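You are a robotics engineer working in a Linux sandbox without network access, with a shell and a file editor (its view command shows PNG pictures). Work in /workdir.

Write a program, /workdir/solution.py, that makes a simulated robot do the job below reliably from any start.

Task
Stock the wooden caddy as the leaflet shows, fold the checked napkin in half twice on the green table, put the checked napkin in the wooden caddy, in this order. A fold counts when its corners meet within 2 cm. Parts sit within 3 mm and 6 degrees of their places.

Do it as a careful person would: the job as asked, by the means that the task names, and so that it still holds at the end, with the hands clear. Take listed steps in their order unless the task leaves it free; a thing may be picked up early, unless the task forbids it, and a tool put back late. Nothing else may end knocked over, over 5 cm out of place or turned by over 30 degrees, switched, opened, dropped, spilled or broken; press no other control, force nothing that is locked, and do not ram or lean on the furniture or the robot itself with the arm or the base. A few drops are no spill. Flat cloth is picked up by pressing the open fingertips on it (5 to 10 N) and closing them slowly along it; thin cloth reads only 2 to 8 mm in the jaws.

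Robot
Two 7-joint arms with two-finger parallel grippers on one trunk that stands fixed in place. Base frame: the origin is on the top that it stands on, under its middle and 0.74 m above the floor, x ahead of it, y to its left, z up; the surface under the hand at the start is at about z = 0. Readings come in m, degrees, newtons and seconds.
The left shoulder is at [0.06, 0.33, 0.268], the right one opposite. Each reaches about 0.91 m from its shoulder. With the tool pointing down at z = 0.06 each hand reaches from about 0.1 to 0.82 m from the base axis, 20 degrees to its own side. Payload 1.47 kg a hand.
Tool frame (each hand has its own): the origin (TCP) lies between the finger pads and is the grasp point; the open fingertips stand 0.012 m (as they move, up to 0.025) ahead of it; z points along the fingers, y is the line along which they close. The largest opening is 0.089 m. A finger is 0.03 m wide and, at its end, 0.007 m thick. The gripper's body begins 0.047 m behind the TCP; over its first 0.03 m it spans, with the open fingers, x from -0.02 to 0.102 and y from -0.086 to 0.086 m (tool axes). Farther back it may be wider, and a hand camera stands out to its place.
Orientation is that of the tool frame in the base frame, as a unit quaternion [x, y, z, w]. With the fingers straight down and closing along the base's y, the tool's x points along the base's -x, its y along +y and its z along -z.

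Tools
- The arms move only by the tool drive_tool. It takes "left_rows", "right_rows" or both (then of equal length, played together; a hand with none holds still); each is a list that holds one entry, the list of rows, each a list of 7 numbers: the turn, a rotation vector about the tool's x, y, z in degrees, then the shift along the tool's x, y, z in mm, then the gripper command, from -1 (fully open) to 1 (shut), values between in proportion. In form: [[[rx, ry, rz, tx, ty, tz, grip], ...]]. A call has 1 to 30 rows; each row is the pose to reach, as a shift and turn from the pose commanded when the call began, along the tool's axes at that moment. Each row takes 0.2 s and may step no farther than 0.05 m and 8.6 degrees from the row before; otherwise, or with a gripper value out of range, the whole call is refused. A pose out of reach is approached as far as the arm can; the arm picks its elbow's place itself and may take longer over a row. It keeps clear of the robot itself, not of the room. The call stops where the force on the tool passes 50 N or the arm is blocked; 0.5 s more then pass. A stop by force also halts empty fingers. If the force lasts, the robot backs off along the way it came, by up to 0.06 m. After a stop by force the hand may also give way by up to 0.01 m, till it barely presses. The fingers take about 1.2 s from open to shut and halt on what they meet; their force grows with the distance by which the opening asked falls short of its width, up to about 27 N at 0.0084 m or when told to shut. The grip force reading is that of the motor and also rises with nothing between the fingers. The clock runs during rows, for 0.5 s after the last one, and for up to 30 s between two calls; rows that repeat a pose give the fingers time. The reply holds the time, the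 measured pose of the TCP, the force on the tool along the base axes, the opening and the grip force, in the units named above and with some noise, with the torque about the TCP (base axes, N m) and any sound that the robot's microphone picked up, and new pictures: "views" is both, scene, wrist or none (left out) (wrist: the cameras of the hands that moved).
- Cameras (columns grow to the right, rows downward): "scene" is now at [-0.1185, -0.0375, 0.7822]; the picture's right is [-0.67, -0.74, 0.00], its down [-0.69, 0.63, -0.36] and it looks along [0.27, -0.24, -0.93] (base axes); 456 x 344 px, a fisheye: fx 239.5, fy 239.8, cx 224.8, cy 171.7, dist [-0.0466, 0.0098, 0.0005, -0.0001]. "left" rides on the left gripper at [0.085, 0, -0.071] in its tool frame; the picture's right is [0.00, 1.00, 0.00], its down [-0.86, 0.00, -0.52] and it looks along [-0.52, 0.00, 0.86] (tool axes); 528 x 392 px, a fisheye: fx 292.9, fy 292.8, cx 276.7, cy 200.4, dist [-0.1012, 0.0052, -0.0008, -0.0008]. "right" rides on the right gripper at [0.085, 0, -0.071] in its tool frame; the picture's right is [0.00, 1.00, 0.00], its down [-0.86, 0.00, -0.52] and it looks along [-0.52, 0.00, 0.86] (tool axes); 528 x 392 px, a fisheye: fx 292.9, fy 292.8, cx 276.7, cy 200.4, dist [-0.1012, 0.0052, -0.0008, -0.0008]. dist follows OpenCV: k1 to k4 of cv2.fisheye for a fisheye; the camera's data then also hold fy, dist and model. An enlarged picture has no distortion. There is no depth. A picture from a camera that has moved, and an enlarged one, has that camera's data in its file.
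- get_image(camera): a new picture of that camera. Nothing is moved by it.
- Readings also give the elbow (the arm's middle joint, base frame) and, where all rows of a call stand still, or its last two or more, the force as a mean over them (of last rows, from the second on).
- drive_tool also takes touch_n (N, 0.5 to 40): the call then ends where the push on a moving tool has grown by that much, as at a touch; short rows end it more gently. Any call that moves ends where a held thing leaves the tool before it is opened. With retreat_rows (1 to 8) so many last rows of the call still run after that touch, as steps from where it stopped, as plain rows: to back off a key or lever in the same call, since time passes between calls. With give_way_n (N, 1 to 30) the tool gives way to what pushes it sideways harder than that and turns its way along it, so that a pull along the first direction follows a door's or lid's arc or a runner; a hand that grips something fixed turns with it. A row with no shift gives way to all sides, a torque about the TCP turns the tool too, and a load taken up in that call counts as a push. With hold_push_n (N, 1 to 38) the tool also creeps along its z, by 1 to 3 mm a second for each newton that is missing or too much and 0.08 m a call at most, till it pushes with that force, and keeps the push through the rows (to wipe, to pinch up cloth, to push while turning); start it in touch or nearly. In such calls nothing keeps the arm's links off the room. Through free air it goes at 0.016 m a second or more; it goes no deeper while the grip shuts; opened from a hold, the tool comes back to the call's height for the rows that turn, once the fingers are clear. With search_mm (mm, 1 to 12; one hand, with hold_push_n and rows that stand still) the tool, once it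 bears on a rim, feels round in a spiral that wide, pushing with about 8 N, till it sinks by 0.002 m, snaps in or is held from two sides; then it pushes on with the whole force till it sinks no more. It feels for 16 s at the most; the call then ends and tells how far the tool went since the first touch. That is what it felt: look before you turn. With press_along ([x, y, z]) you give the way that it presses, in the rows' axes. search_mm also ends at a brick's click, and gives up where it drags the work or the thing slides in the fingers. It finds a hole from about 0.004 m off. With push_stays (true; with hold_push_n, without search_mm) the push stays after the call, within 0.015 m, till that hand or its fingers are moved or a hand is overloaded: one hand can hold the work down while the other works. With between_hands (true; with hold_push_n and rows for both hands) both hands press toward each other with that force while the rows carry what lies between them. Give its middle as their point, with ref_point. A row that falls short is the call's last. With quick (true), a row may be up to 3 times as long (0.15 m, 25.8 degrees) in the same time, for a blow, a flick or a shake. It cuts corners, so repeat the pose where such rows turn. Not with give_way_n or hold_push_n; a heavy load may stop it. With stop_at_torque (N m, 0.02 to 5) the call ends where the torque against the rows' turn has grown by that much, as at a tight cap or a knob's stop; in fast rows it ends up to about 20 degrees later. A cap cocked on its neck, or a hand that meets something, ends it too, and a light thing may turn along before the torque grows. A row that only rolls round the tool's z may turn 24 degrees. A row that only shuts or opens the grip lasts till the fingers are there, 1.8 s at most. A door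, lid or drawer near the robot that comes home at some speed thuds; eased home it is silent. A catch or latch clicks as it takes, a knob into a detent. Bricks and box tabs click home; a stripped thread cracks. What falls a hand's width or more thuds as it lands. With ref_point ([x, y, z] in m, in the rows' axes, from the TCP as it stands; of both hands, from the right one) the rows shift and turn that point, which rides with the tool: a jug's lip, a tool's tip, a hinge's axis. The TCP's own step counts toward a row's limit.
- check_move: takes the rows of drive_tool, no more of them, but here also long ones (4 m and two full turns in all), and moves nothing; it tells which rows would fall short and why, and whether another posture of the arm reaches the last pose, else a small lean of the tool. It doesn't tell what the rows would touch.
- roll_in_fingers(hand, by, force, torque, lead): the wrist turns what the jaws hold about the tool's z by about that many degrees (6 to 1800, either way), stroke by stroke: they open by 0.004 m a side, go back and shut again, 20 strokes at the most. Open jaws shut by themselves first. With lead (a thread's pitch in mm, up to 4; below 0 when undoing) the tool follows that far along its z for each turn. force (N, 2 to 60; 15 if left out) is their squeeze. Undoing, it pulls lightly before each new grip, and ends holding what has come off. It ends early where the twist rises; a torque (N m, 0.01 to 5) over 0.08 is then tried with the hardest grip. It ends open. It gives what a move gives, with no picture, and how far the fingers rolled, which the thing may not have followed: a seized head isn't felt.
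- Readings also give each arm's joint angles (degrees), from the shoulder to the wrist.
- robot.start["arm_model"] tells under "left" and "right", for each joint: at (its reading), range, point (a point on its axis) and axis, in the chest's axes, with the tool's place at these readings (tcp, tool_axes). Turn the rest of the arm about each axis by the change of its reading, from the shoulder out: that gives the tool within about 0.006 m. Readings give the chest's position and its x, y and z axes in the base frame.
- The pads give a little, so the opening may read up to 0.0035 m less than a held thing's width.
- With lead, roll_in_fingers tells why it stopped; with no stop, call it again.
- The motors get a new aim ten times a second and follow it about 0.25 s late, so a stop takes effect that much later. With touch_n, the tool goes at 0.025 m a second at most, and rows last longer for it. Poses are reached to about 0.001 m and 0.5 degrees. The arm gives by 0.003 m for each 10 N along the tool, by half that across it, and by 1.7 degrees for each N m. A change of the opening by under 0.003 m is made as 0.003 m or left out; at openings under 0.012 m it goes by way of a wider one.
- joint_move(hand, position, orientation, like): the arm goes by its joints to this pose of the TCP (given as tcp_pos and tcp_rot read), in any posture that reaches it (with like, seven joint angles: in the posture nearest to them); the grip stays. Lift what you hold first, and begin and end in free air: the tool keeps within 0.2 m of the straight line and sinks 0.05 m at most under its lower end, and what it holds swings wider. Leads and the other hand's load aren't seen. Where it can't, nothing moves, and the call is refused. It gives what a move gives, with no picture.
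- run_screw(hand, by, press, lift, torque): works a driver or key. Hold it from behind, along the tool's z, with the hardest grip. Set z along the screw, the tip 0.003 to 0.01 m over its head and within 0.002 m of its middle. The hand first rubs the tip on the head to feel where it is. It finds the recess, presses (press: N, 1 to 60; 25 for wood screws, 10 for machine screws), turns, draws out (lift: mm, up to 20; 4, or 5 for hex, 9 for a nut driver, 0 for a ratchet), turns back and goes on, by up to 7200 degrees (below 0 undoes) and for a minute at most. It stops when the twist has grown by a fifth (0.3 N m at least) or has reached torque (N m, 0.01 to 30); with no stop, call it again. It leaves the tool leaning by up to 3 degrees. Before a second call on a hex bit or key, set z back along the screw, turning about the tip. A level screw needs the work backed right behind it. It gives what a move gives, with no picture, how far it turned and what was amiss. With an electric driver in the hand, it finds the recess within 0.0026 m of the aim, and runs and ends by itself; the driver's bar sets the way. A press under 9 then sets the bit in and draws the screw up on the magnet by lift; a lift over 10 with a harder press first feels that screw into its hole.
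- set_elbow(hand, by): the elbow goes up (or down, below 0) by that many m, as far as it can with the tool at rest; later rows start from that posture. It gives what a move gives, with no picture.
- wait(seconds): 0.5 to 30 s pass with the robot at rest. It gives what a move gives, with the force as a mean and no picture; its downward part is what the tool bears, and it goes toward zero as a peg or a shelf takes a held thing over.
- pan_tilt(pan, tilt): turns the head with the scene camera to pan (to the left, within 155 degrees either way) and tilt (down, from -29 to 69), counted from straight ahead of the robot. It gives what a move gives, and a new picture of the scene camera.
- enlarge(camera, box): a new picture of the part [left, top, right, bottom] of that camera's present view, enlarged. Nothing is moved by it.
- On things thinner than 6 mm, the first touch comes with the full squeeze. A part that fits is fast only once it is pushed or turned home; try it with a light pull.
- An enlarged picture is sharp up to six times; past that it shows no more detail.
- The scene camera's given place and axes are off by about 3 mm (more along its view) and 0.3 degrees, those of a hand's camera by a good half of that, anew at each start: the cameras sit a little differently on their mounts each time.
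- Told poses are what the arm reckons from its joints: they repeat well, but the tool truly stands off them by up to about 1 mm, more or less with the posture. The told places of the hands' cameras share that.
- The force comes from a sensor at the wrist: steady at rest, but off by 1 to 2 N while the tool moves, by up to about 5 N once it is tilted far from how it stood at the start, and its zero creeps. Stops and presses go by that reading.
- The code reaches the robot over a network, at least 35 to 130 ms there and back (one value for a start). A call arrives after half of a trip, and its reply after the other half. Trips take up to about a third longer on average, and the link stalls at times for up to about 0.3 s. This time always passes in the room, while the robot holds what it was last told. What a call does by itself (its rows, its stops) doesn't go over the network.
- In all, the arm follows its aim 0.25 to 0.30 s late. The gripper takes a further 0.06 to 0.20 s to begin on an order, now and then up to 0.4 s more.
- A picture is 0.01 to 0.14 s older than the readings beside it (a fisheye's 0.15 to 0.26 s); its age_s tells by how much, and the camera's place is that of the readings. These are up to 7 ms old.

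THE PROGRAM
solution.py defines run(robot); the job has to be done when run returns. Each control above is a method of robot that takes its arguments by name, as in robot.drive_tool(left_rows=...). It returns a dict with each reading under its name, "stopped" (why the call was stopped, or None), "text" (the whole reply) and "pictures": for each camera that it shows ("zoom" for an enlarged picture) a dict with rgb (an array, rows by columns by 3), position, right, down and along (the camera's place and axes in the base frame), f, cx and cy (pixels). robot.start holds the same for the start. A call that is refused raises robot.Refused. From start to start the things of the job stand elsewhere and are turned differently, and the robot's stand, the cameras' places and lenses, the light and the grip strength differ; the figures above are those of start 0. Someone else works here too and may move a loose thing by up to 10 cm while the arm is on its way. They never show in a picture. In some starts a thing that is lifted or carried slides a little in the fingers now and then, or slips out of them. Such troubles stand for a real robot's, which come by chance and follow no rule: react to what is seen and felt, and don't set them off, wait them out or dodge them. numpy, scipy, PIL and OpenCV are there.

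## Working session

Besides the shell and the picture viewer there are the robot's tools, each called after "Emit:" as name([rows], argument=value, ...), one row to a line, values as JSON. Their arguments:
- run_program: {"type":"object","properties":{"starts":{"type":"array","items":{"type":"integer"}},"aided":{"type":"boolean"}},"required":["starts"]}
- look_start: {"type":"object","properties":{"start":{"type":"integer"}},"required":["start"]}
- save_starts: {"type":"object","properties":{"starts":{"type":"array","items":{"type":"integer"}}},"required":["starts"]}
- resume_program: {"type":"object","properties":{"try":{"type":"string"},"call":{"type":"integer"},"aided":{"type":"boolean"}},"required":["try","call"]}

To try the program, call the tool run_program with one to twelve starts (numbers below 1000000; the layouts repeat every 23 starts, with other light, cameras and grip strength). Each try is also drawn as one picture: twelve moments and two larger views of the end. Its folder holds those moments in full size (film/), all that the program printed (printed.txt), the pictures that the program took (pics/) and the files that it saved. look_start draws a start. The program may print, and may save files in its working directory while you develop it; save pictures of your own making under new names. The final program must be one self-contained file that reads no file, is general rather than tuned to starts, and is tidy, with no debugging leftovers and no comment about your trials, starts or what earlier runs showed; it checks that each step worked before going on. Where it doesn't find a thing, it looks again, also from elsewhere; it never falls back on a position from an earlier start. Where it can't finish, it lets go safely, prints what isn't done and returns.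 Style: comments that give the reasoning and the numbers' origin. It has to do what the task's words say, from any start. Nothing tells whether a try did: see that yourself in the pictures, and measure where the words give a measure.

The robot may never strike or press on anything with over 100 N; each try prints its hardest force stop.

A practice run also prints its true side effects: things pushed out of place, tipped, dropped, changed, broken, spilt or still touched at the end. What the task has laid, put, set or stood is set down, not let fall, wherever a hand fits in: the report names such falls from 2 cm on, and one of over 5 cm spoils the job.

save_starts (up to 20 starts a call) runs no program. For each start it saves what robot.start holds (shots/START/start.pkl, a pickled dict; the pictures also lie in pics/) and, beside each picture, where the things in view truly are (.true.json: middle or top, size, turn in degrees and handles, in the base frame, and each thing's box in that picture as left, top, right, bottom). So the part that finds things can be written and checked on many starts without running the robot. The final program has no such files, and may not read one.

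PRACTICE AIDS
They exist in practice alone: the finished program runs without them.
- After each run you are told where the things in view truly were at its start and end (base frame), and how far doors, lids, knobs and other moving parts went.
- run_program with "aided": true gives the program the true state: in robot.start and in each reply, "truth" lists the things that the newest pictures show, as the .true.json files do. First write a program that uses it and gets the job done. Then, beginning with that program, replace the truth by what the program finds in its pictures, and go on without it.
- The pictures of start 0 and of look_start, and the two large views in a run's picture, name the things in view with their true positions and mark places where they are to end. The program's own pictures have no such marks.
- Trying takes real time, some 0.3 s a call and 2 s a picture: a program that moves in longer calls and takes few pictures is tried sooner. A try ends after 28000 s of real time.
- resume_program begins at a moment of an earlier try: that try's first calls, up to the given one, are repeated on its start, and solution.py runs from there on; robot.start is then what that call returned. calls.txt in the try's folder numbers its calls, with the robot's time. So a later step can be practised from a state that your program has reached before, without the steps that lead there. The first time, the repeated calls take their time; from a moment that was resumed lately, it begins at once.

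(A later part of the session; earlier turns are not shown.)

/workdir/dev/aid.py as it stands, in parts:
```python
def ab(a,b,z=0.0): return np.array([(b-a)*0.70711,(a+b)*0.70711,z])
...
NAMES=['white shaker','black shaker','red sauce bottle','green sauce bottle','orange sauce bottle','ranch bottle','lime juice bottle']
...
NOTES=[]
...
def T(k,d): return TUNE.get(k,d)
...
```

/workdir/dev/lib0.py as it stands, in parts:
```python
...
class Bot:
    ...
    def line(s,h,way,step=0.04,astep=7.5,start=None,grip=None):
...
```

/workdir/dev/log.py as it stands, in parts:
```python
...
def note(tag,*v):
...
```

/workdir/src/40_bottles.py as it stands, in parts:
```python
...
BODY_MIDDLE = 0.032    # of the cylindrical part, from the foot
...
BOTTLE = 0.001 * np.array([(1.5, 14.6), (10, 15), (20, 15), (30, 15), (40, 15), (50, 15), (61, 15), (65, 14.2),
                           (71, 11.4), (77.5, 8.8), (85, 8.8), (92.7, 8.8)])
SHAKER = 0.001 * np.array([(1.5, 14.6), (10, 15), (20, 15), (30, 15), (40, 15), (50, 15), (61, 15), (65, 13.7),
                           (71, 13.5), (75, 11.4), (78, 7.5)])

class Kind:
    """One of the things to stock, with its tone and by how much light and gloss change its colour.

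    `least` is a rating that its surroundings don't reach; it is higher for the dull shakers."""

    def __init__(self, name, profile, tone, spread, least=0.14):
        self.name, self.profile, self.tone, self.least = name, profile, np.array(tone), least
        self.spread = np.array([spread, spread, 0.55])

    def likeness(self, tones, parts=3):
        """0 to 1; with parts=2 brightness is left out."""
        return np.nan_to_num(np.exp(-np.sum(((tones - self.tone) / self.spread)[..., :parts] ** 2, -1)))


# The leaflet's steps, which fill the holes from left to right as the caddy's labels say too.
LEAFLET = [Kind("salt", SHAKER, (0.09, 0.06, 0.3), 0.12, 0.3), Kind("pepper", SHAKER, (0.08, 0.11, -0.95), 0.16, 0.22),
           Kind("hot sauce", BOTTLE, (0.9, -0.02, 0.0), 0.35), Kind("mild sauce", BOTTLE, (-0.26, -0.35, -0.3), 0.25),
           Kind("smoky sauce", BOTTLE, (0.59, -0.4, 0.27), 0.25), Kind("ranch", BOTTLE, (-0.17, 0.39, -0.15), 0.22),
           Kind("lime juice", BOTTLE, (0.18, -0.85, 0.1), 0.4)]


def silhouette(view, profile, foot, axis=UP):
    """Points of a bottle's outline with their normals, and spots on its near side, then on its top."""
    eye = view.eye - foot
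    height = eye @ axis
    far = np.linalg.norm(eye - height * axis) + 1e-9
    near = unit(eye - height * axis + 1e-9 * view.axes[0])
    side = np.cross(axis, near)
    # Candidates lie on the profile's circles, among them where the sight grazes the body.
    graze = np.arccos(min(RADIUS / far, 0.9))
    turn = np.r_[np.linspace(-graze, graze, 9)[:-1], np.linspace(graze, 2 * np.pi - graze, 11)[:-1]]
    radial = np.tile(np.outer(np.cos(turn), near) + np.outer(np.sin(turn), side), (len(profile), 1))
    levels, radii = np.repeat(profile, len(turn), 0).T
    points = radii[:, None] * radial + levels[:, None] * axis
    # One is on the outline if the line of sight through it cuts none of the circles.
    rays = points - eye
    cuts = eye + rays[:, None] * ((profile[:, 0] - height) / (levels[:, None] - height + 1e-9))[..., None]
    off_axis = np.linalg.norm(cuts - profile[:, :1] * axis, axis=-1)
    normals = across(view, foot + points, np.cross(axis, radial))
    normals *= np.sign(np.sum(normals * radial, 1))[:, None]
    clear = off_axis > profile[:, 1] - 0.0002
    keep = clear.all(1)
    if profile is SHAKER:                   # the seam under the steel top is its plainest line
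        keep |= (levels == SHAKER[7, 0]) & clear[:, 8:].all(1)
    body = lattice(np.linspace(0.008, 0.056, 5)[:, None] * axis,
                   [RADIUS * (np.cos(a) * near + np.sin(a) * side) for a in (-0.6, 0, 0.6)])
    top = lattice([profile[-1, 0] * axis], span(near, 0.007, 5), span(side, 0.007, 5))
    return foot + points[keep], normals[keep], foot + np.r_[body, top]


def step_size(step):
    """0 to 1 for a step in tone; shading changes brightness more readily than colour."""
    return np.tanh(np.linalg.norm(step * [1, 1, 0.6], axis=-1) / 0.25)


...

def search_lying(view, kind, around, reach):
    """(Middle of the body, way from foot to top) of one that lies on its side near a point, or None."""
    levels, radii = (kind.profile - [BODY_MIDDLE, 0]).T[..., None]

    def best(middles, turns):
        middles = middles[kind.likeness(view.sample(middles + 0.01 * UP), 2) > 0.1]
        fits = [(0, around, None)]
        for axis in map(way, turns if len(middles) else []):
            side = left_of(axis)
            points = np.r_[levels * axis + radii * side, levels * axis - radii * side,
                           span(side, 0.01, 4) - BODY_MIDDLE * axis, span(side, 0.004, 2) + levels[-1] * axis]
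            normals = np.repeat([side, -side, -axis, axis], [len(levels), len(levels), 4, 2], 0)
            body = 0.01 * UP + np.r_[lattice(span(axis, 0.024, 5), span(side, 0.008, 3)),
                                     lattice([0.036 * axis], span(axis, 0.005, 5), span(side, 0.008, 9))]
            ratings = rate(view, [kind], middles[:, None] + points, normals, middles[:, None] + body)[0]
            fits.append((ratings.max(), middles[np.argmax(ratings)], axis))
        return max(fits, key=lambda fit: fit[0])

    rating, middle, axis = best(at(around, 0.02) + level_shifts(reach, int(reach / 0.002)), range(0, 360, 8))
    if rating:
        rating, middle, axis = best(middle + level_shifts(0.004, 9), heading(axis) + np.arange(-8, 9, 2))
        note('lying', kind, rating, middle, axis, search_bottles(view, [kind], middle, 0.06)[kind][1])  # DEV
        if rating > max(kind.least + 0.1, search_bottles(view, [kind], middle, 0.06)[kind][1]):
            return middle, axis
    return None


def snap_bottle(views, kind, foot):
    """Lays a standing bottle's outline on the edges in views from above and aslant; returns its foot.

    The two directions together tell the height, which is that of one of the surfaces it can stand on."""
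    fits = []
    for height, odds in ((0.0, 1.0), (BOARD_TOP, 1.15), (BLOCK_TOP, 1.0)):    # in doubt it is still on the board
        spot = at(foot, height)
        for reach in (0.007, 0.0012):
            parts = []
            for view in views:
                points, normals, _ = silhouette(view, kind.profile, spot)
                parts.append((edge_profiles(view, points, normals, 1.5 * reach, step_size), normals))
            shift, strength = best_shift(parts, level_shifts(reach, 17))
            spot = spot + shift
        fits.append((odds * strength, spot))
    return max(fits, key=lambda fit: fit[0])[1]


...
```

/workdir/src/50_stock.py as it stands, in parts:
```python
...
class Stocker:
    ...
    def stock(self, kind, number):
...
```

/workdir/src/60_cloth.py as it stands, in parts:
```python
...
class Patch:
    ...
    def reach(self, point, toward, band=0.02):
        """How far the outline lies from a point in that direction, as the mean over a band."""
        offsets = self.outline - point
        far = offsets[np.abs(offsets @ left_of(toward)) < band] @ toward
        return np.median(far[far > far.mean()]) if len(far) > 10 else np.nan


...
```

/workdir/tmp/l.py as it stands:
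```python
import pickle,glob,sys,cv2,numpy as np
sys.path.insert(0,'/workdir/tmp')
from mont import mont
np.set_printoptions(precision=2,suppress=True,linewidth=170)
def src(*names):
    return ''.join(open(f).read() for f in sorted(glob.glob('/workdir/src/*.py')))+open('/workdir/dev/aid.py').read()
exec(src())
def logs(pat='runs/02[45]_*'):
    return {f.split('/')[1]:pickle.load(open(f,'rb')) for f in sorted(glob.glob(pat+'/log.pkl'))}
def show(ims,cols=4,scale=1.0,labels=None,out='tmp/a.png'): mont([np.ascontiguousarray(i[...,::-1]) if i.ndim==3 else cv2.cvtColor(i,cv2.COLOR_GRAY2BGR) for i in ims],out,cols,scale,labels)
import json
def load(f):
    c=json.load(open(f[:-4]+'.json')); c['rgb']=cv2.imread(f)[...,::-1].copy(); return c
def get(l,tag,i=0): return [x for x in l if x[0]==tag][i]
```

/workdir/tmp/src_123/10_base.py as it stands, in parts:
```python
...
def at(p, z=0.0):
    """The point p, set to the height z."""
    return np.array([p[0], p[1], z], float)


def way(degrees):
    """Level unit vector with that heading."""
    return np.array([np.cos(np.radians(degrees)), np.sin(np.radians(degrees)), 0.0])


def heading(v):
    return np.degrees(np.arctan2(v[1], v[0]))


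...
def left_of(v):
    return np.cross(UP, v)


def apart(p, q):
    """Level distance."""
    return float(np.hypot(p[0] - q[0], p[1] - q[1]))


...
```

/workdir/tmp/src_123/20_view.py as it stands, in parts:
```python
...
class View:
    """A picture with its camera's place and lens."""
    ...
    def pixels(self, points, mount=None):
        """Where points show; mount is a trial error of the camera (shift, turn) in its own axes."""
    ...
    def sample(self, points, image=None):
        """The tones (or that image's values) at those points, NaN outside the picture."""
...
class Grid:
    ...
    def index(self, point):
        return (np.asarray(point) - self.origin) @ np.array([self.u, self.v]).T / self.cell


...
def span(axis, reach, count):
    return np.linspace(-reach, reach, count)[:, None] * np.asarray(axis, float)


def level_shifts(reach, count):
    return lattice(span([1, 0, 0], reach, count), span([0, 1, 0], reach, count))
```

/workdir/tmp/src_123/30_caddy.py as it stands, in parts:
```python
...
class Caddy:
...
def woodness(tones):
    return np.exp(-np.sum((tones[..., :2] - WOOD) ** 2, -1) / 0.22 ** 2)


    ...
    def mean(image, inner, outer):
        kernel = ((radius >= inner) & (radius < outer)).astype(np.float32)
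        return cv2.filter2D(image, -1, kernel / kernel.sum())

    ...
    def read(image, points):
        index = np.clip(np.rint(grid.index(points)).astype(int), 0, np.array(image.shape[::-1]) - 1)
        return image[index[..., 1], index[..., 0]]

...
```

View /workdir/tmp/a.png

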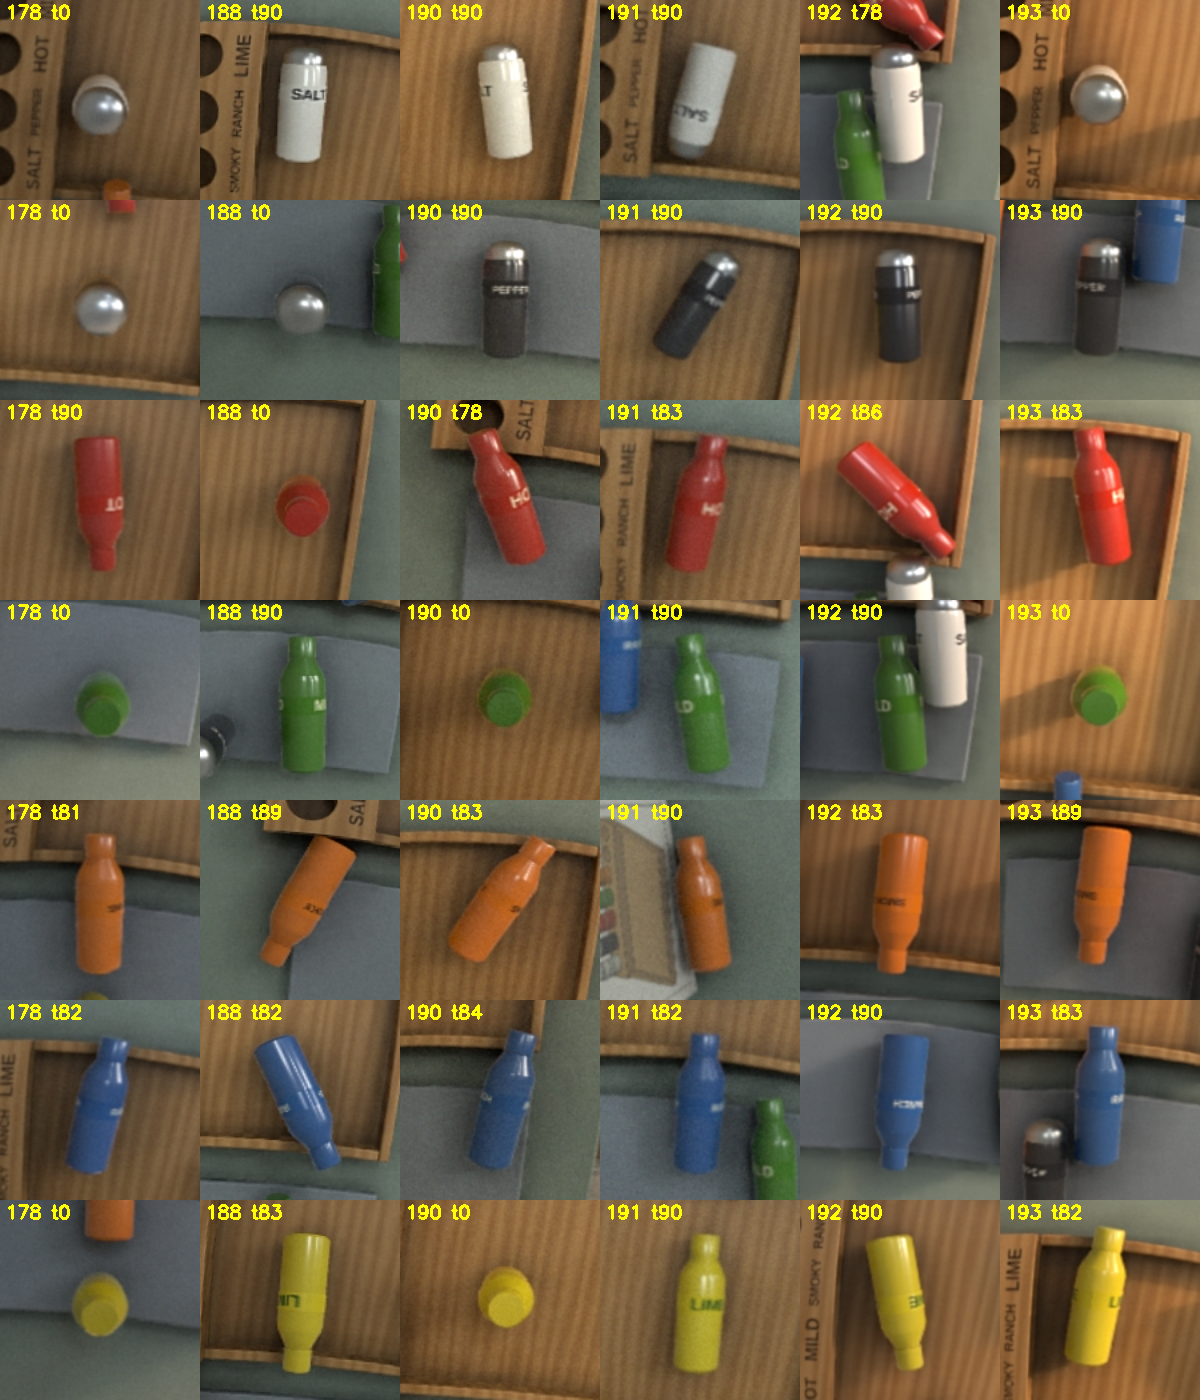

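```bash
cd /workdir && python3 - <<'EOF'
p='src/40_bottles.py'; s=open(p).read()
a=s.index('class Kind:'); b=s.index('def silhouette(')
s=s[:a]+'''class Kind:
    """One of the things to stock. Seen from above it has one tone as it stands and, mirroring less, another as it lies.

    `spread` is by how much light and gloss change its colour; `least` is a rating that its surroundings don't reach."""

    def __init__(self, name, profile, standing, lying, spread, least=0.14):
        self.name, self.profile, self.standing, self.lying, self.least = name, profile, standing, lying, least
        self.spread = np.array([spread, spread, 0.55])

    def likeness(self, tones, parts=3, lies=False):
        """0 to 1; with parts=2 brightness is left out."""
        off = (tones - (self.lying if lies else self.standing)) / self.spread
        return np.nan_to_num(np.exp(-np.sum(off[..., :parts] ** 2, -1)))


# The leaflet's steps, which fill the holes from left to right as the caddy's labels say too.
LEAFLET = [Kind("salt", SHAKER, (0.09, 0.06, 0.3), (0.1, 0.05, 0.6), 0.12, least=0.3),
           Kind("pepper", SHAKER, (0.08, 0.11, -0.95), (0.1, 0.1, -0.68), 0.16, least=0.22),
           Kind("hot sauce", BOTTLE, (0.9, -0.02, 0.0), (1.1, -0.12, 0.35), 0.35),
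           Kind("mild sauce", BOTTLE, (-0.26, -0.35, -0.3), (-0.35, -0.78, 0.0), 0.25),
           Kind("smoky sauce", BOTTLE, (0.59, -0.4, 0.27), (0.69, -0.82, 0.5), 0.25),
           Kind("ranch", BOTTLE, (-0.17, 0.39, -0.15), (-0.3, 0.47, 0.15), 0.22),
           Kind("lime juice", BOTTLE, (0.18, -0.85, 0.1), (0.18, -1.15, 0.5), 0.4)]


'''+s[b:]
a=s.index('def search_lying('); b=s.index('def snap_bottle(')
s=s[:a]+'''def search_lying(view, kind, around, reach):
    """(Middle of the body, way from foot to top) of one that lies on its side near a point, or None.

    Its colour fills the outline from end to end and stops there. Seen aslant, a standing one may pass for that."""
    alike = np.minimum(2 * kind.likeness(view.tone, lies=True), 1).astype(np.float32)
    coloured = kind.profile[kind.profile[:, 0] < 0.063] if kind.profile is SHAKER else kind.profile
    levels, radii = (coloured - [BODY_MIDDLE, 0]).T[..., None]

    def best(middles, turns):
        middles = middles[view.sample(middles, alike) > 0.3]
        fits = [(0, around, None)]
        for axis in map(way, turns if len(middles) else []):
            side, beyond = left_of(axis), span(left_of(axis), 0.006, 3)
            inner = np.stack([0.95 * levels * axis + part * radii * side for part in (-0.7, 0, 0.7)], 1)
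            outer = [levels * axis + sign * (radii + 0.003) * side for sign in (-1, 1)]
            outer += [beyond - (BODY_MIDDLE + 0.004) * axis, beyond + (kind.profile[-1, 0] - 0.027) * axis]
            inside, outside = (np.nan_to_num([view.sample(middles[:, None] + part.reshape(-1, 3), alike).mean(1)
                                              for part in parts]) for parts in (np.array_split(inner, 3), outer))
            ratings = (inside.min(0) + inside.mean(0) - outside.max(0) - outside.mean(0)) / 2
            if kind.profile is SHAKER:      # its body is the same at both ends, but the steel top hides the wood
                ratings -= 0.3 * np.nan_to_num(woodness(view.sample(middles[:, None] + beyond + 0.037 * axis))).mean(1)
            fits.append((ratings.max(), middles[np.argmax(ratings)], axis))
        return max(fits, key=lambda fit: fit[0])

    rating, middle, axis = best(at(around, 0.024) + level_shifts(reach, int(reach / 0.002)), range(0, 360, 10))
    if rating:
        rating, middle, axis = best(middle + level_shifts(0.005, 11), heading(axis) + np.arange(-10, 11, 2))
        note('lying', kind, rating, middle, axis, 0)  # DEV
    return (middle, axis) if rating > 0.55 else None


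'''+s[b:]
open(p,'w').write(s)
EOF
grep -n "\.tone\b" src/*.py | grep -v "view.tone\|self.tone"
cat > tmp/a5.py <<'EOF'
exec(open('tmp/l.py').read())
import time
from multiprocessing import Pool
def one(a):
    r,k=a
    L,N=pickle.load(open(f'runs/137_start{r}/log.pkl','rb')); c,p,t,h=L[-7+k]
    x=t.get(NAMES[k]); v=View(p); C=np.array(x['centre']); NOTES.clear(); t0=time.time()
    search_lying(v,LEAFLET[k],C,0.1); dt=time.time()-t0
    _,(kk,ra,m,ax,_)=NOTES[-1] if NOTES else (0,(0,0,C,way(0),0))
    im=np.clip(p['rgb']*1.2,0,255).astype(np.uint8).copy()
    q=v.pixels([m-0.032*ax,m,m+(LEAFLET[k].profile[-1,0]-0.032)*ax]).astype(int).tolist()
    cv2.line(im,q[0],q[2],(255,0,255),1); cv2.circle(im,q[2],3,(0,255,255),-1)
    u=v.pixels(C).astype(int); im=cv2.copyMakeBorder(im,75,75,75,75,0)[u[1]:u[1]+150,u[0]:u[0]+150]
    ce=m+(LEAFLET[k].profile[-1,0]/2-0.032)*ax-C
    sv=[]
    for j in (-10,-9,-8):
        NOTES.clear(); vv=View(L[j][1]); search_lying(vv,LEAFLET[k],at(L[j][3]['right'][0]),0.2)
        sv.append('%.2f@%3.0f'%(NOTES[-1][1][1],1000*apart(NOTES[-1][1][2],C)) if NOTES else '-')
    return cv2.resize(im,(200,200)),f"{r} t{x['tilt']} {ra:.2f}",f"{k} {r} t{x['tilt']:2} {ra:.2f} along {1000*ce@ax:.0f} side {1000*ce@left_of(ax):.0f} ang {(heading(ax)-x['yaw'])%180-90:.0f} {dt:.1f}s "+' '.join(sv)
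with Pool(2) as P: R=P.map(one,[(r,k) for k in range(7) for r in (178,188,190,191,192,193)])
print(*[x[2] for x in R],sep='\n'); show([x[0] for x in R],6,1,[x[1] for x in R])
EOF
time python3 tmp/a5.py
```

```text
src/80_fold.py:63:        box = np.clip([pixels.min(0) - 20, pixels.max(0) + 20], 0, whole.tone.shape[1::-1]).astype(int)
0 178 t 0 0.10 along 30 side -2 ang -82 0.1s 0.46@238 0.35@221 0.51@ 10
0 188 t90 1.00 along -2 side -2 ang 1 0.1s 0.18@434 0.19@408 1.00@  8
0 190 t90 0.92 along 2 side 4 ang 4 0.1s 0.77@ 12 0.92@  6 0.96@  8
0 191 t90 0.97 along 2 side 0 ang 2 0.1s 0.81@  4 0.97@  5 0.78@  9
0 192 t78 0.67 along 6 side -1 ang -41 0.2s 0.54@  6 0.48@  9 0.47@351
0 193 t 0 0.17 along 3 side 2 ang 41 0.1s 0.27@270 0.34@213 0.56@  8
1 178 t 0 0.28 along 68 side 74 ang 31 0.1s 0.45@190 0.38@174 0.25@ 89
1 188 t 0 0.48 along 6 side -30 ang 82 0.1s 0.37@ 33 0.41@128 0.34@ 53
1 190 t90 0.38 along -18 side 71 ang -71 0.2s 0.45@123 0.49@138 0.44@136
1 191 t90 0.85 along -2 side -0 ang -2 0.1s 0.50@326 0.45@273 0.81@  8
1 192 t90 0.87 along 0 side 0 ang -1 0.1s 0.37@251 0.35@325 0.73@  7
1 193 t90 0.58 along 43 side -49 ang 66 0.2s 0.44@111 0.38@ 10 0.35@123
2 178 t90 0.95 along 3 side 0 ang -2 0.1s - 0.60@ 24 0.89@ 14
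2 188 t 0 0.17 along -12 side -2 ang -74 0.1s - - 0.20@ 34
2 190 t78 0.86 along 1 side -4 ang -19 0.1s 0.89@ 13 0.82@ 17 -
2 191 t83 0.88 along -2 side 1 ang -10 0.1s - - 0.86@ 17
2 192 t86 0.85 along -0 side -1 ang -3 0.1s 0.73@ 12 0.80@ 12 0.87@ 12
2 193 t83 0.89 along 3 side -1 ang -31 0.1s - 0.10@ 39 0.89@ 11
3 178 t 0 0.15 along -15 side -2 ang -86 0.0s 0.37@ 42 0.50@ 15 0.04@ 13
3 188 t90 0.60 along -2 side -1 ang -1 0.1s 0.43@ 18 0.41@ 24 0.46@  5
3 190 t 0 0.14 along -6 side -5 ang 88 0.0s - - 0.26@ 28
3 191 t90 0.53 along 15 side 3 ang -7 0.1s 0.41@  2 0.36@ 38 0.37@  6
3 192 t90 0.55 along -2 side 0 ang 0 0.1s 0.43@  3 0.38@  6 0.42@  8
3 193 t 0 0.11 along 1 side -0 ang 60 0.1s 0.05@  1 0.11@ 29 0.31@ 16
4 178 t81 0.63 along -4 side -1 ang -23 0.1s 0.58@ 18 0.65@ 18 -
4 188 t89 0.90 along -3 side 1 ang 0 0.1s 0.80@ 17 0.48@ 18 -
4 190 t83 0.67 along 2 side -1 ang -30 0.1s - 0.02@ 43 0.55@ 15
4 191 t90 0.47 along -1 side -0 ang 1 0.1s - - -
4 192 t83 0.76 along 1 side -2 ang -2 0.1s 0.63@ 16 0.84@ 14 0.68@  9
4 193 t89 0.82 along -6 side -1 ang -2 0.1s 0.77@ 21 0.55@ 22 0.06@183
5 178 t82 0.82 along -1 side -1 ang -34 0.1s - - 0.88@ 15
5 188 t82 0.81 along 3 side -0 ang -34 0.1s 0.68@ 12 0.82@ 10 0.72@  9
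5 190 t84 0.85 along -0 side -3 ang 27 0.1s 0.75@ 12 0.82@ 16 0.52@ 15
5 191 t82 0.90 along -5 side 0 ang -30 0.1s 0.82@ 19 0.90@ 23 0.70@ 26
5 192 t90 0.96 along 1 side -1 ang 1 0.1s 0.87@ 14 0.56@ 17 0.16@ 53
5 193 t83 0.92 along 1 side -1 ang -32 0.1s 0.79@ 13 0.84@ 16 0.64@ 19
6 178 t 0 0.16 along 4 side -3 ang -69 0.0s 0.47@ 37 0.66@ 16 -
6 188 t83 0.90 along 1 side 0 ang -9 0.1s 0.73@ 12 0.96@ 14 0.62@  2
6 190 t 0 0.20 along -5 side -3 ang -75 0.1s 0.09@  4 0.20@ 19 0.46@ 31
6 191 t90 0.85 along -2 side 1 ang -1 0.1s 0.15@  7 0.79@ 16 0.59@ 17
6 192 t90 0.94 along -0 side 0 ang -2 0.1s - 0.29@ 11 0.94@ 13
6 193 t82 0.80 along 2 side 1 ang -35 0.1s 0.07@305 0.07@307 0.89@ 13
real	0m9.872s
user	0m18.525s
sys	0m0.643s
```

View /workdir/tmp/a.png

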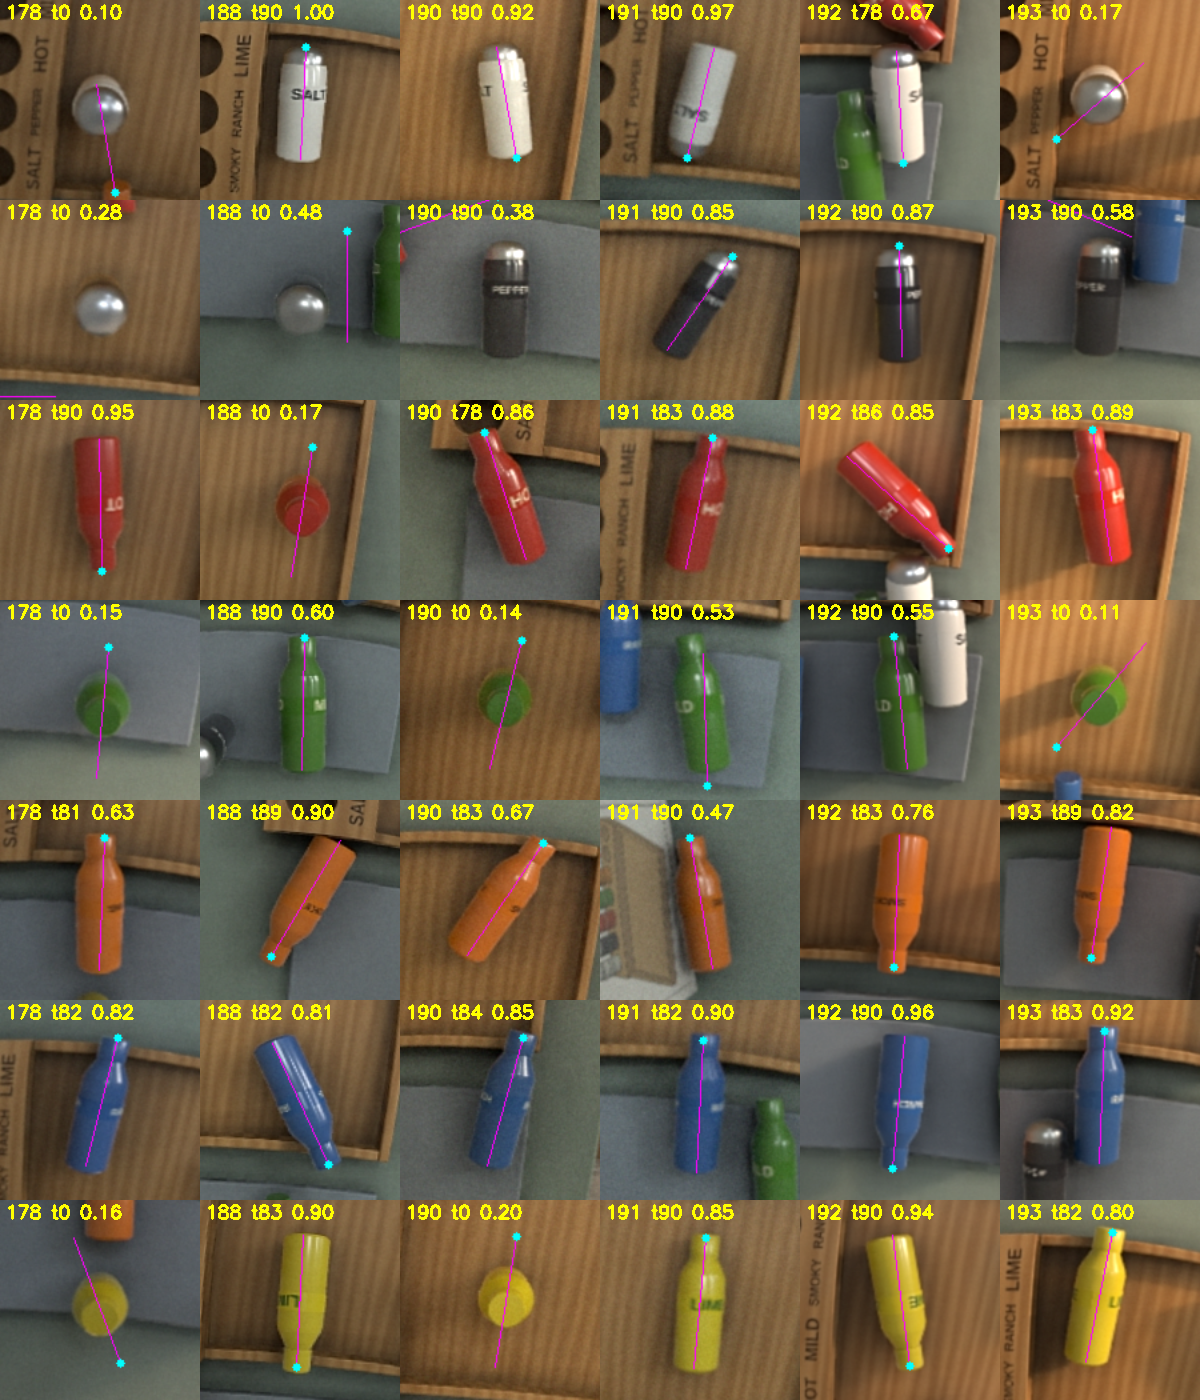

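```bash
cd /workdir && python3 - <<'EOF'
p='src/40_bottles.py'; s=open(p).read()
a=s.index('def search_lying('); b=s.index('def snap_bottle(')
s=s[:a]+'''def search_lying(view, kind, around, reach):
    """(Middle of the body, way from foot to top) of one that lies on its side near a point, or None.

    Its colour fills the outline from end to end. Seen aslant, a standing one may pass for that."""
    alike = np.minimum(2 * kind.likeness(view.tone, lies=True), 1).astype(np.float32)
    # Points as (height, sideways); each part of the outline comes with its normal and counts alike.
    body, neck = np.split(kind.profile, [7])
    row, top = np.linspace(-0.005, 0.005, 3), kind.profile[-1, 0]
    outline = [(part * [1, side], [0, side]) for part in (body, neck) for side in (1, -1)]
    outline += [(np.c_[np.full(3, level), row], [1, 0]) for level in (0, top)]
    if kind.profile is SHAKER:              # the seam under the steel top tells its ends apart
        outline[2:4] = [(np.c_[np.full(3, 0.064), 2 * row], [1.5, 0])] * 2
    filling = np.array_split(np.stack([(body if kind.profile is SHAKER else kind.profile) * [1, side]
                                       for side in (-0.6, 0, 0.6)], 1)[1:-1], 3)

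    def best(middles, turns):
        middles = middles[view.sample(middles, alike) > 0.5]
        fits = [(0, around, None)]
        for axis in map(way, turns if len(middles) else []):
            def read(points, image=None):
                offsets = (points.reshape(-1, 2) - [BODY_MIDDLE, 0]) @ np.array([axis, left_of(axis)])
                return view.sample(middles[:, None] + offsets, image)

            filled = np.nan_to_num([read(third, alike).mean(1) for third in filling])
            edges = np.nan_to_num([step_size(read(part + 0.003 * np.array(normal)) - read(
                part - 0.003 * np.array(normal))).mean(1) for part, normal in outline])
            ratings = (filled.min(0) + filled.mean(0)) / 2 * edges.mean(0)
            fits.append((ratings.max(), middles[np.argmax(ratings)], axis))
        return max(fits, key=lambda fit: fit[0])

    rating, middle, axis = best(at(around, 0.024) + level_shifts(reach, int(reach / 0.002)), range(0, 360, 10))
    if rating:
        rating, middle, axis = best(middle + level_shifts(0.005, 11), heading(axis) + np.arange(-10, 11, 2))
        note('lying', kind, rating, middle, axis, 0)  # DEV
    return (middle, axis) if rating > 0.55 else None


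'''+s[b:]
s=s.replace("(-0.35, -0.78, 0.0)","(-0.32, -0.68, 0.05)").replace("(0.69, -0.82, 0.5)","(0.68, -0.75, 0.5)")
open(p,'w').write(s)
EOF
time python3 tmp/a5.py
```

```text
0 178 t 0 0.26 along 8 side 7 ang 36 0.1s 0.53@232 0.54@216 0.56@ 10
0 188 t90 0.86 along -1 side -0 ang 3 0.1s 0.42@517 0.40@372 0.86@  9
0 190 t90 0.84 along 1 side -4 ang -2 0.1s 0.50@402 0.79@  5 0.83@  9
0 191 t90 0.90 along 2 side -1 ang 0 0.1s 0.75@  3 0.88@  5 0.71@  1
0 192 t78 0.90 along -4 side -0 ang -39 0.2s 0.77@  3 0.73@ 17 0.68@  4
0 193 t 0 0.20 along 1 side 3 ang -3 0.1s 0.61@347 0.57@216 0.59@  7
1 178 t 0 0.53 along 77 side 77 ang 27 0.1s 0.58@179 0.55@169 0.49@105
1 188 t 0 0.51 along 27 side 16 ang -42 0.2s 0.69@ 18 0.61@ 26 0.53@111
1 190 t90 0.77 along 1 side -2 ang 1 0.2s 0.80@  6 0.74@  8 0.60@135
1 191 t90 0.90 along -3 side -0 ang -2 0.1s 0.49@277 0.54@273 0.87@  9
1 192 t90 0.86 along -1 side -0 ang -3 0.1s 0.46@248 0.48@251 0.82@  9
1 193 t90 0.81 along 2 side 0 ang -6 0.2s 0.81@  7 0.79@  9 0.66@ 60
2 178 t90 0.93 along 3 side 0 ang -2 0.1s - 0.39@ 30 0.89@ 13
2 188 t 0 0.09 along 18 side -8 ang 84 0.1s - - 0.21@  5
2 190 t78 0.85 along -0 side -2 ang -17 0.1s 0.88@ 13 0.83@ 18 -
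2 191 t83 0.91 along -3 side 2 ang -10 0.1s - - 0.86@ 17
2 192 t86 0.85 along 1 side -1 ang -3 0.1s 0.73@ 13 0.78@ 10 0.94@ 11
2 193 t83 0.91 along 3 side -1 ang -31 0.1s - 0.04@ 29 0.87@ 11
3 178 t 0 0.06 along -15 side -1 ang -80 0.1s 0.37@  1 0.71@ 22 0.27@ 15
3 188 t90 0.64 along 3 side 4 ang -1 0.1s 0.63@ 19 0.64@  8 0.77@  4
3 190 t 0 0.07 along 25 side -4 ang -74 0.1s - - 0.18@ 34
3 191 t90 0.72 along -1 side -0 ang -1 0.1s 0.61@  7 0.55@  6 0.61@  5
3 192 t90 0.62 along 4 side 1 ang -6 0.1s 0.62@ 10 0.62@  7 0.61@  7
3 193 t 0 0.07 along 34 side 1 ang 66 0.1s 0.05@ 34 0.07@ 33 0.25@ 19
4 178 t81 0.71 along -4 side 2 ang -21 0.1s 0.73@ 10 0.74@  5 -
4 188 t89 1.00 along -0 side 2 ang 0 0.1s 0.97@ 16 0.65@ 19 -
4 190 t83 0.74 along 0 side -0 ang -28 0.1s - 0.00@ 39 0.70@ 16
4 191 t90 0.64 along -2 side -1 ang 1 0.1s - - -
4 192 t83 0.79 along 1 side -3 ang -0 0.1s 0.57@ 13 0.86@ 13 0.75@ 12
4 193 t89 0.93 along -4 side -3 ang 2 0.1s 0.87@ 17 0.78@ 22 0.09@183
5 178 t82 0.84 along -2 side -3 ang -34 0.2s - - 0.91@ 17
5 188 t82 0.88 along 2 side 2 ang -36 0.1s 0.75@ 13 0.82@ 10 0.86@ 11
5 190 t84 0.81 along 3 side -4 ang 27 0.1s 0.73@ 12 0.77@ 14 0.58@ 12
5 191 t82 0.92 along -3 side 1 ang -30 0.1s 0.83@ 17 0.87@ 21 0.78@ 22
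5 192 t90 0.92 along 1 side -0 ang -1 0.1s 0.76@ 11 0.69@ 18 0.32@ 49
5 193 t83 0.92 along 2 side -1 ang -34 0.1s 0.81@ 10 0.88@ 14 0.75@ 16
6 178 t 0 0.10 along 22 side -1 ang 85 0.1s 0.54@  5 0.80@ 19 -
6 188 t83 0.93 along 1 side 1 ang -9 0.1s 0.58@ 10 0.98@ 13 0.68@ 29
6 190 t 0 0.15 along -4 side 3 ang -63 0.1s 0.02@  4 0.14@ 19 0.52@ 33
6 191 t90 0.81 along -2 side -1 ang -1 0.1s 0.07@ 14 0.77@ 14 0.79@ 16
6 192 t90 0.97 along 1 side 1 ang -2 0.1s - 0.18@ 48 0.97@ 14
6 193 t82 0.86 along 3 side 0 ang -35 0.1s - 0.04@187 0.95@ 12
real	0m13.457s
user	0m24.972s
sys	0m0.707s
```

View /workdir/tmp/a.png

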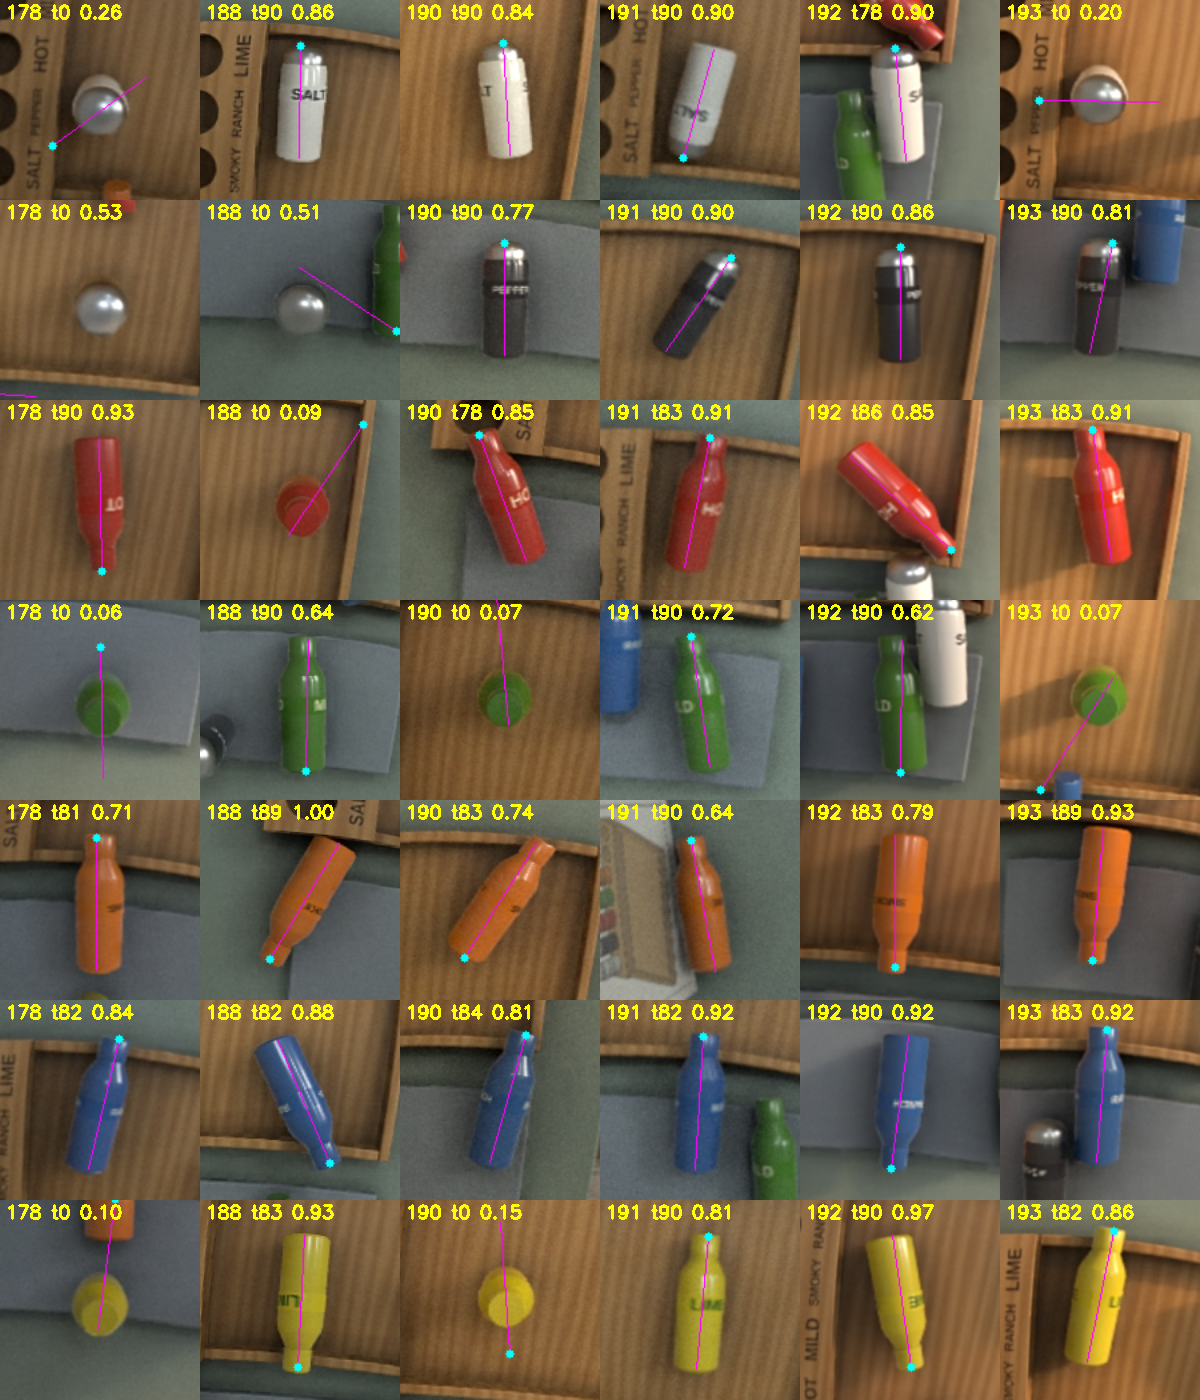

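```bash
cd /workdir && python3 - <<'EOF'
p='src/40_bottles.py'; s=open(p).read()
s=s.replace('''    filling = np.array_split(np.stack([(body if kind.profile is SHAKER else kind.profile) * [1, side]
                                       for side in (-0.6, 0, 0.6)], 1)[1:-1], 3)
''','''    filling = [np.array([(level + 2 * up, 1.6 * side) for up in row for side in row]) for level in (0.014, 0.032, 0.05)]
''')
s=s.replace("rating > 0.55","rating > 0.65")
open(p,'w').write(s)
EOF
python3 tmp/a5.py | awk '{print}' | cut -c1-100; cat > tmp/a6.py <<'EOF'
exec(open('tmp/l.py').read())
from multiprocessing import Pool
# standing things seen as in the confirming view (camera 25 mm behind), and the earlier fallen ones
START=[ab(*x,0.008) for x in [(-.717,.297),(-.773,.180),(-.717,.064),(-.773,.258),(-.717,.141),(-.717,.219),(-.773,.103)]]
def one(f):
    L,N=pickle.load(open(f,'rb')); out=[]
    for i,(c,p,t,h) in enumerate(L[:50]):
        if c!='right' or abs(h['right'][0][2]-0.16)>0.003: continue
        k=int(np.argmin([apart(h['right'][0],s) for s in START]))
        if apart(h['right'][0],START[k])>0.008 or t.get(NAMES[k],{}).get('tilt',0)>5: continue
        NOTES.clear(); search_lying(View(L[i-1][1]),LEAFLET[k],START[k],0.1); out.append((k,NOTES[-1][1][1] if NOTES else 0))
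    return out
with Pool(2) as P: R=sum(P.map(one,sorted(glob.glob('runs/13[46]_*/log.pkl'))),[])
for k in range(7): print(k,np.sort([x[1] for x in R if x[0]==k])[-6:])
for r,k in ((188,5),(190,4),(191,4),(192,6),(193,0),(194,4)):
    L,N=pickle.load(open(f'runs/136_start{r}/log.pkl','rb')); o=[]
    for c,p,t,h in L:
        x=t.get(NAMES[k])
        if c=='right' and x and x['tilt']>30 and abs(h['right'][0][2]-0.205)<0.01 and apart(h['right'][0],x['centre'])<0.1:
            NOTES.clear(); search_lying(View(p),LEAFLET[k],np.array(x['centre']),0.1); o.append('%.2f/%.0f'%(NOTES[-1][1][1],heading(NOTES[-1][1][3])))
    print(r,*o[:14])
EOF
python3 tmp/a6.py
```

```text
0 178 t 0 0.28 along 4 side 9 ang -10 0.1s 0.55@232 0.52@217 0.57@ 10
0 188 t90 0.85 along -2 side -0 ang 5 0.1s 0.41@522 0.39@372 0.86@  9
0 190 t90 0.84 along 1 side -4 ang -2 0.1s 0.48@402 0.80@  5 0.83@  8
0 191 t90 0.90 along 2 side -0 ang -2 0.1s 0.69@  1 0.88@  5 0.71@  1
0 192 t78 0.90 along -5 side 0 ang -41 0.2s 0.79@ 15 0.74@ 16 0.64@ 12
0 193 t 0 0.26 along 4 side 2 ang -37 0.1s 0.61@348 0.51@214 0.57@  7
1 178 t 0 0.51 along 75 side 75 ang 29 0.1s 0.56@180 0.55@169 0.47@ 92
1 188 t 0 0.50 along 29 side 14 ang 6 0.2s 0.67@ 16 0.58@ 21 0.50@106
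1 190 t90 0.73 along 1 side -2 ang 1 0.3s 0.79@  7 0.73@  9 0.59@137
1 191 t90 0.88 along -3 side -0 ang -4 0.1s 0.60@273 0.55@272 0.84@  9
1 192 t90 0.83 along -2 side -1 ang -3 0.1s 0.51@246 0.49@244 0.77@  9
1 193 t90 0.81 along 2 side 0 ang -6 0.2s 0.80@  7 0.78@ 10 0.64@ 80
2 178 t90 0.89 along 1 side 1 ang -2 0.1s - 0.45@  4 0.90@ 14
2 188 t 0 0.30 along 8 side -8 ang 78 0.1s - - 0.41@ 17
2 190 t78 0.90 along -1 side -2 ang -19 0.1s 0.81@ 15 0.81@ 13 -
2 191 t83 0.93 along -4 side 1 ang -12 0.1s - - 0.88@ 19
2 192 t86 0.89 along -0 side -2 ang -5 0.1s 0.75@ 13 0.66@ 16 0.83@ 17
2 193 t83 0.89 along 3 side 1 ang -31 0.1s - 0.12@ 30 0.91@ 11
3 178 t 0 0.19 along 20 side -11 ang -6 0.1s 0.52@ 27 0.77@ 34 0.18@ 15
3 188 t90 0.82 along -3 side -1 ang 3 0.1s 0.85@ 17 0.86@ 18 0.73@  4
3 190 t 0 0.18 along 20 side -3 ang 10 0.1s - - 0.29@ 13
3 191 t90 0.83 along -2 side -2 ang -1 0.1s 0.85@ 18 0.74@ 20 0.58@  1
3 192 t90 0.78 along -2 side 0 ang 0 0.1s 0.84@ 18 0.81@ 19 0.47@  4
3 193 t 0 0.22 along 24 side -1 ang -86 0.1s 0.14@ 18 0.19@ 23 0.45@ 39
4 178 t81 0.96 along -4 side 2 ang -23 0.1s 0.96@ 18 0.89@ 21 -
4 188 t89 1.00 along -0 side 3 ang 0 0.1s 0.98@ 13 0.95@ 11 -
4 190 t83 0.92 along 1 side -1 ang -32 0.1s - 0.00@ 36 0.87@ 12
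4 191 t90 0.75 along -2 side -2 ang -1 0.1s - - -
4 192 t83 0.77 along 1 side -2 ang -2 0.1s 0.53@ 10 0.84@ 13 0.76@ 12
4 193 t89 0.93 along -5 side -3 ang 2 0.1s 0.89@ 19 0.89@ 17 0.11@185
5 178 t82 0.96 along -2 side 0 ang -34 0.1s - - 0.94@ 18
5 188 t82 0.85 along 1 side 3 ang -36 0.1s 0.67@ 15 0.85@ 10 0.89@  8
5 190 t84 0.94 along 2 side -2 ang 27 0.1s 0.88@ 12 0.79@ 14 0.55@ 11
5 191 t82 0.94 along -3 side 1 ang -30 0.1s 0.94@ 18 0.90@ 20 0.78@ 22
5 192 t90 0.92 along 1 side -0 ang -1 0.1s 0.77@ 10 0.74@ 14 0.28@ 42
5 193 t83 0.96 along 2 side 1 ang -32 0.1s 0.92@ 12 0.90@ 14 0.78@ 15
6 178 t 0 0.22 along 12 side -1 ang 79 0.1s 0.68@ 22 0.83@ 31 -
6 188 t83 0.89 along 1 side -0 ang -7 0.1s 0.56@  5 0.98@ 13 0.76@ 13
6 190 t 0 0.26 along 25 side 2 ang -57 0.1s 0.07@  7 0.25@  9 0.68@ 32
6 191 t90 0.90 along -2 side -1 ang -1 0.1s 0.15@ 34 0.86@ 15 0.87@ 17
6 192 t90 0.91 along -0 side -3 ang 4 0.1s - 0.37@ 26 0.97@ 15
6 193 t82 0.98 along 3 side 2 ang -33 0.1s - 0.07@202 0.97@ 12
0 [0.45 0.45 0.45 0.46 0.49 0.52]
1 [0.66 0.67 0.67 0.68 0.68 0.68]
2 [0.32 0.32 0.32 0.33 0.33 0.34]
3 [0.23 0.23 0.23 0.24 0.24 0.25]
4 [0.26 0.27 0.27 0.27 0.28 0.3 ]
5 [0.26 0.26 0.26 0.27 0.28 0.28]
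6 [0.21 0.22 0.22 0.22 0.23 0.25]
188 0.90/-132 0.99/-136
190 0.85/-114 0.87/-114 0.85/-116 0.85/-116 0.75/68 0.85/-114 0.84/-116 0.87/-116 0.85/-116
191 0.70/68
192
193 0.85/138 0.93/44 0.92/-132 0.94/42 0.91/-132 0.93/42 0.91/-132 0.94/44 0.91/-132 0.92/44 0.90/-132 0.94/42
194 0.73/-12 0.75/-12 0.72/-10 0.76/-12 0.71/-12 0.68/176 0.76/-14 0.74/-12
```

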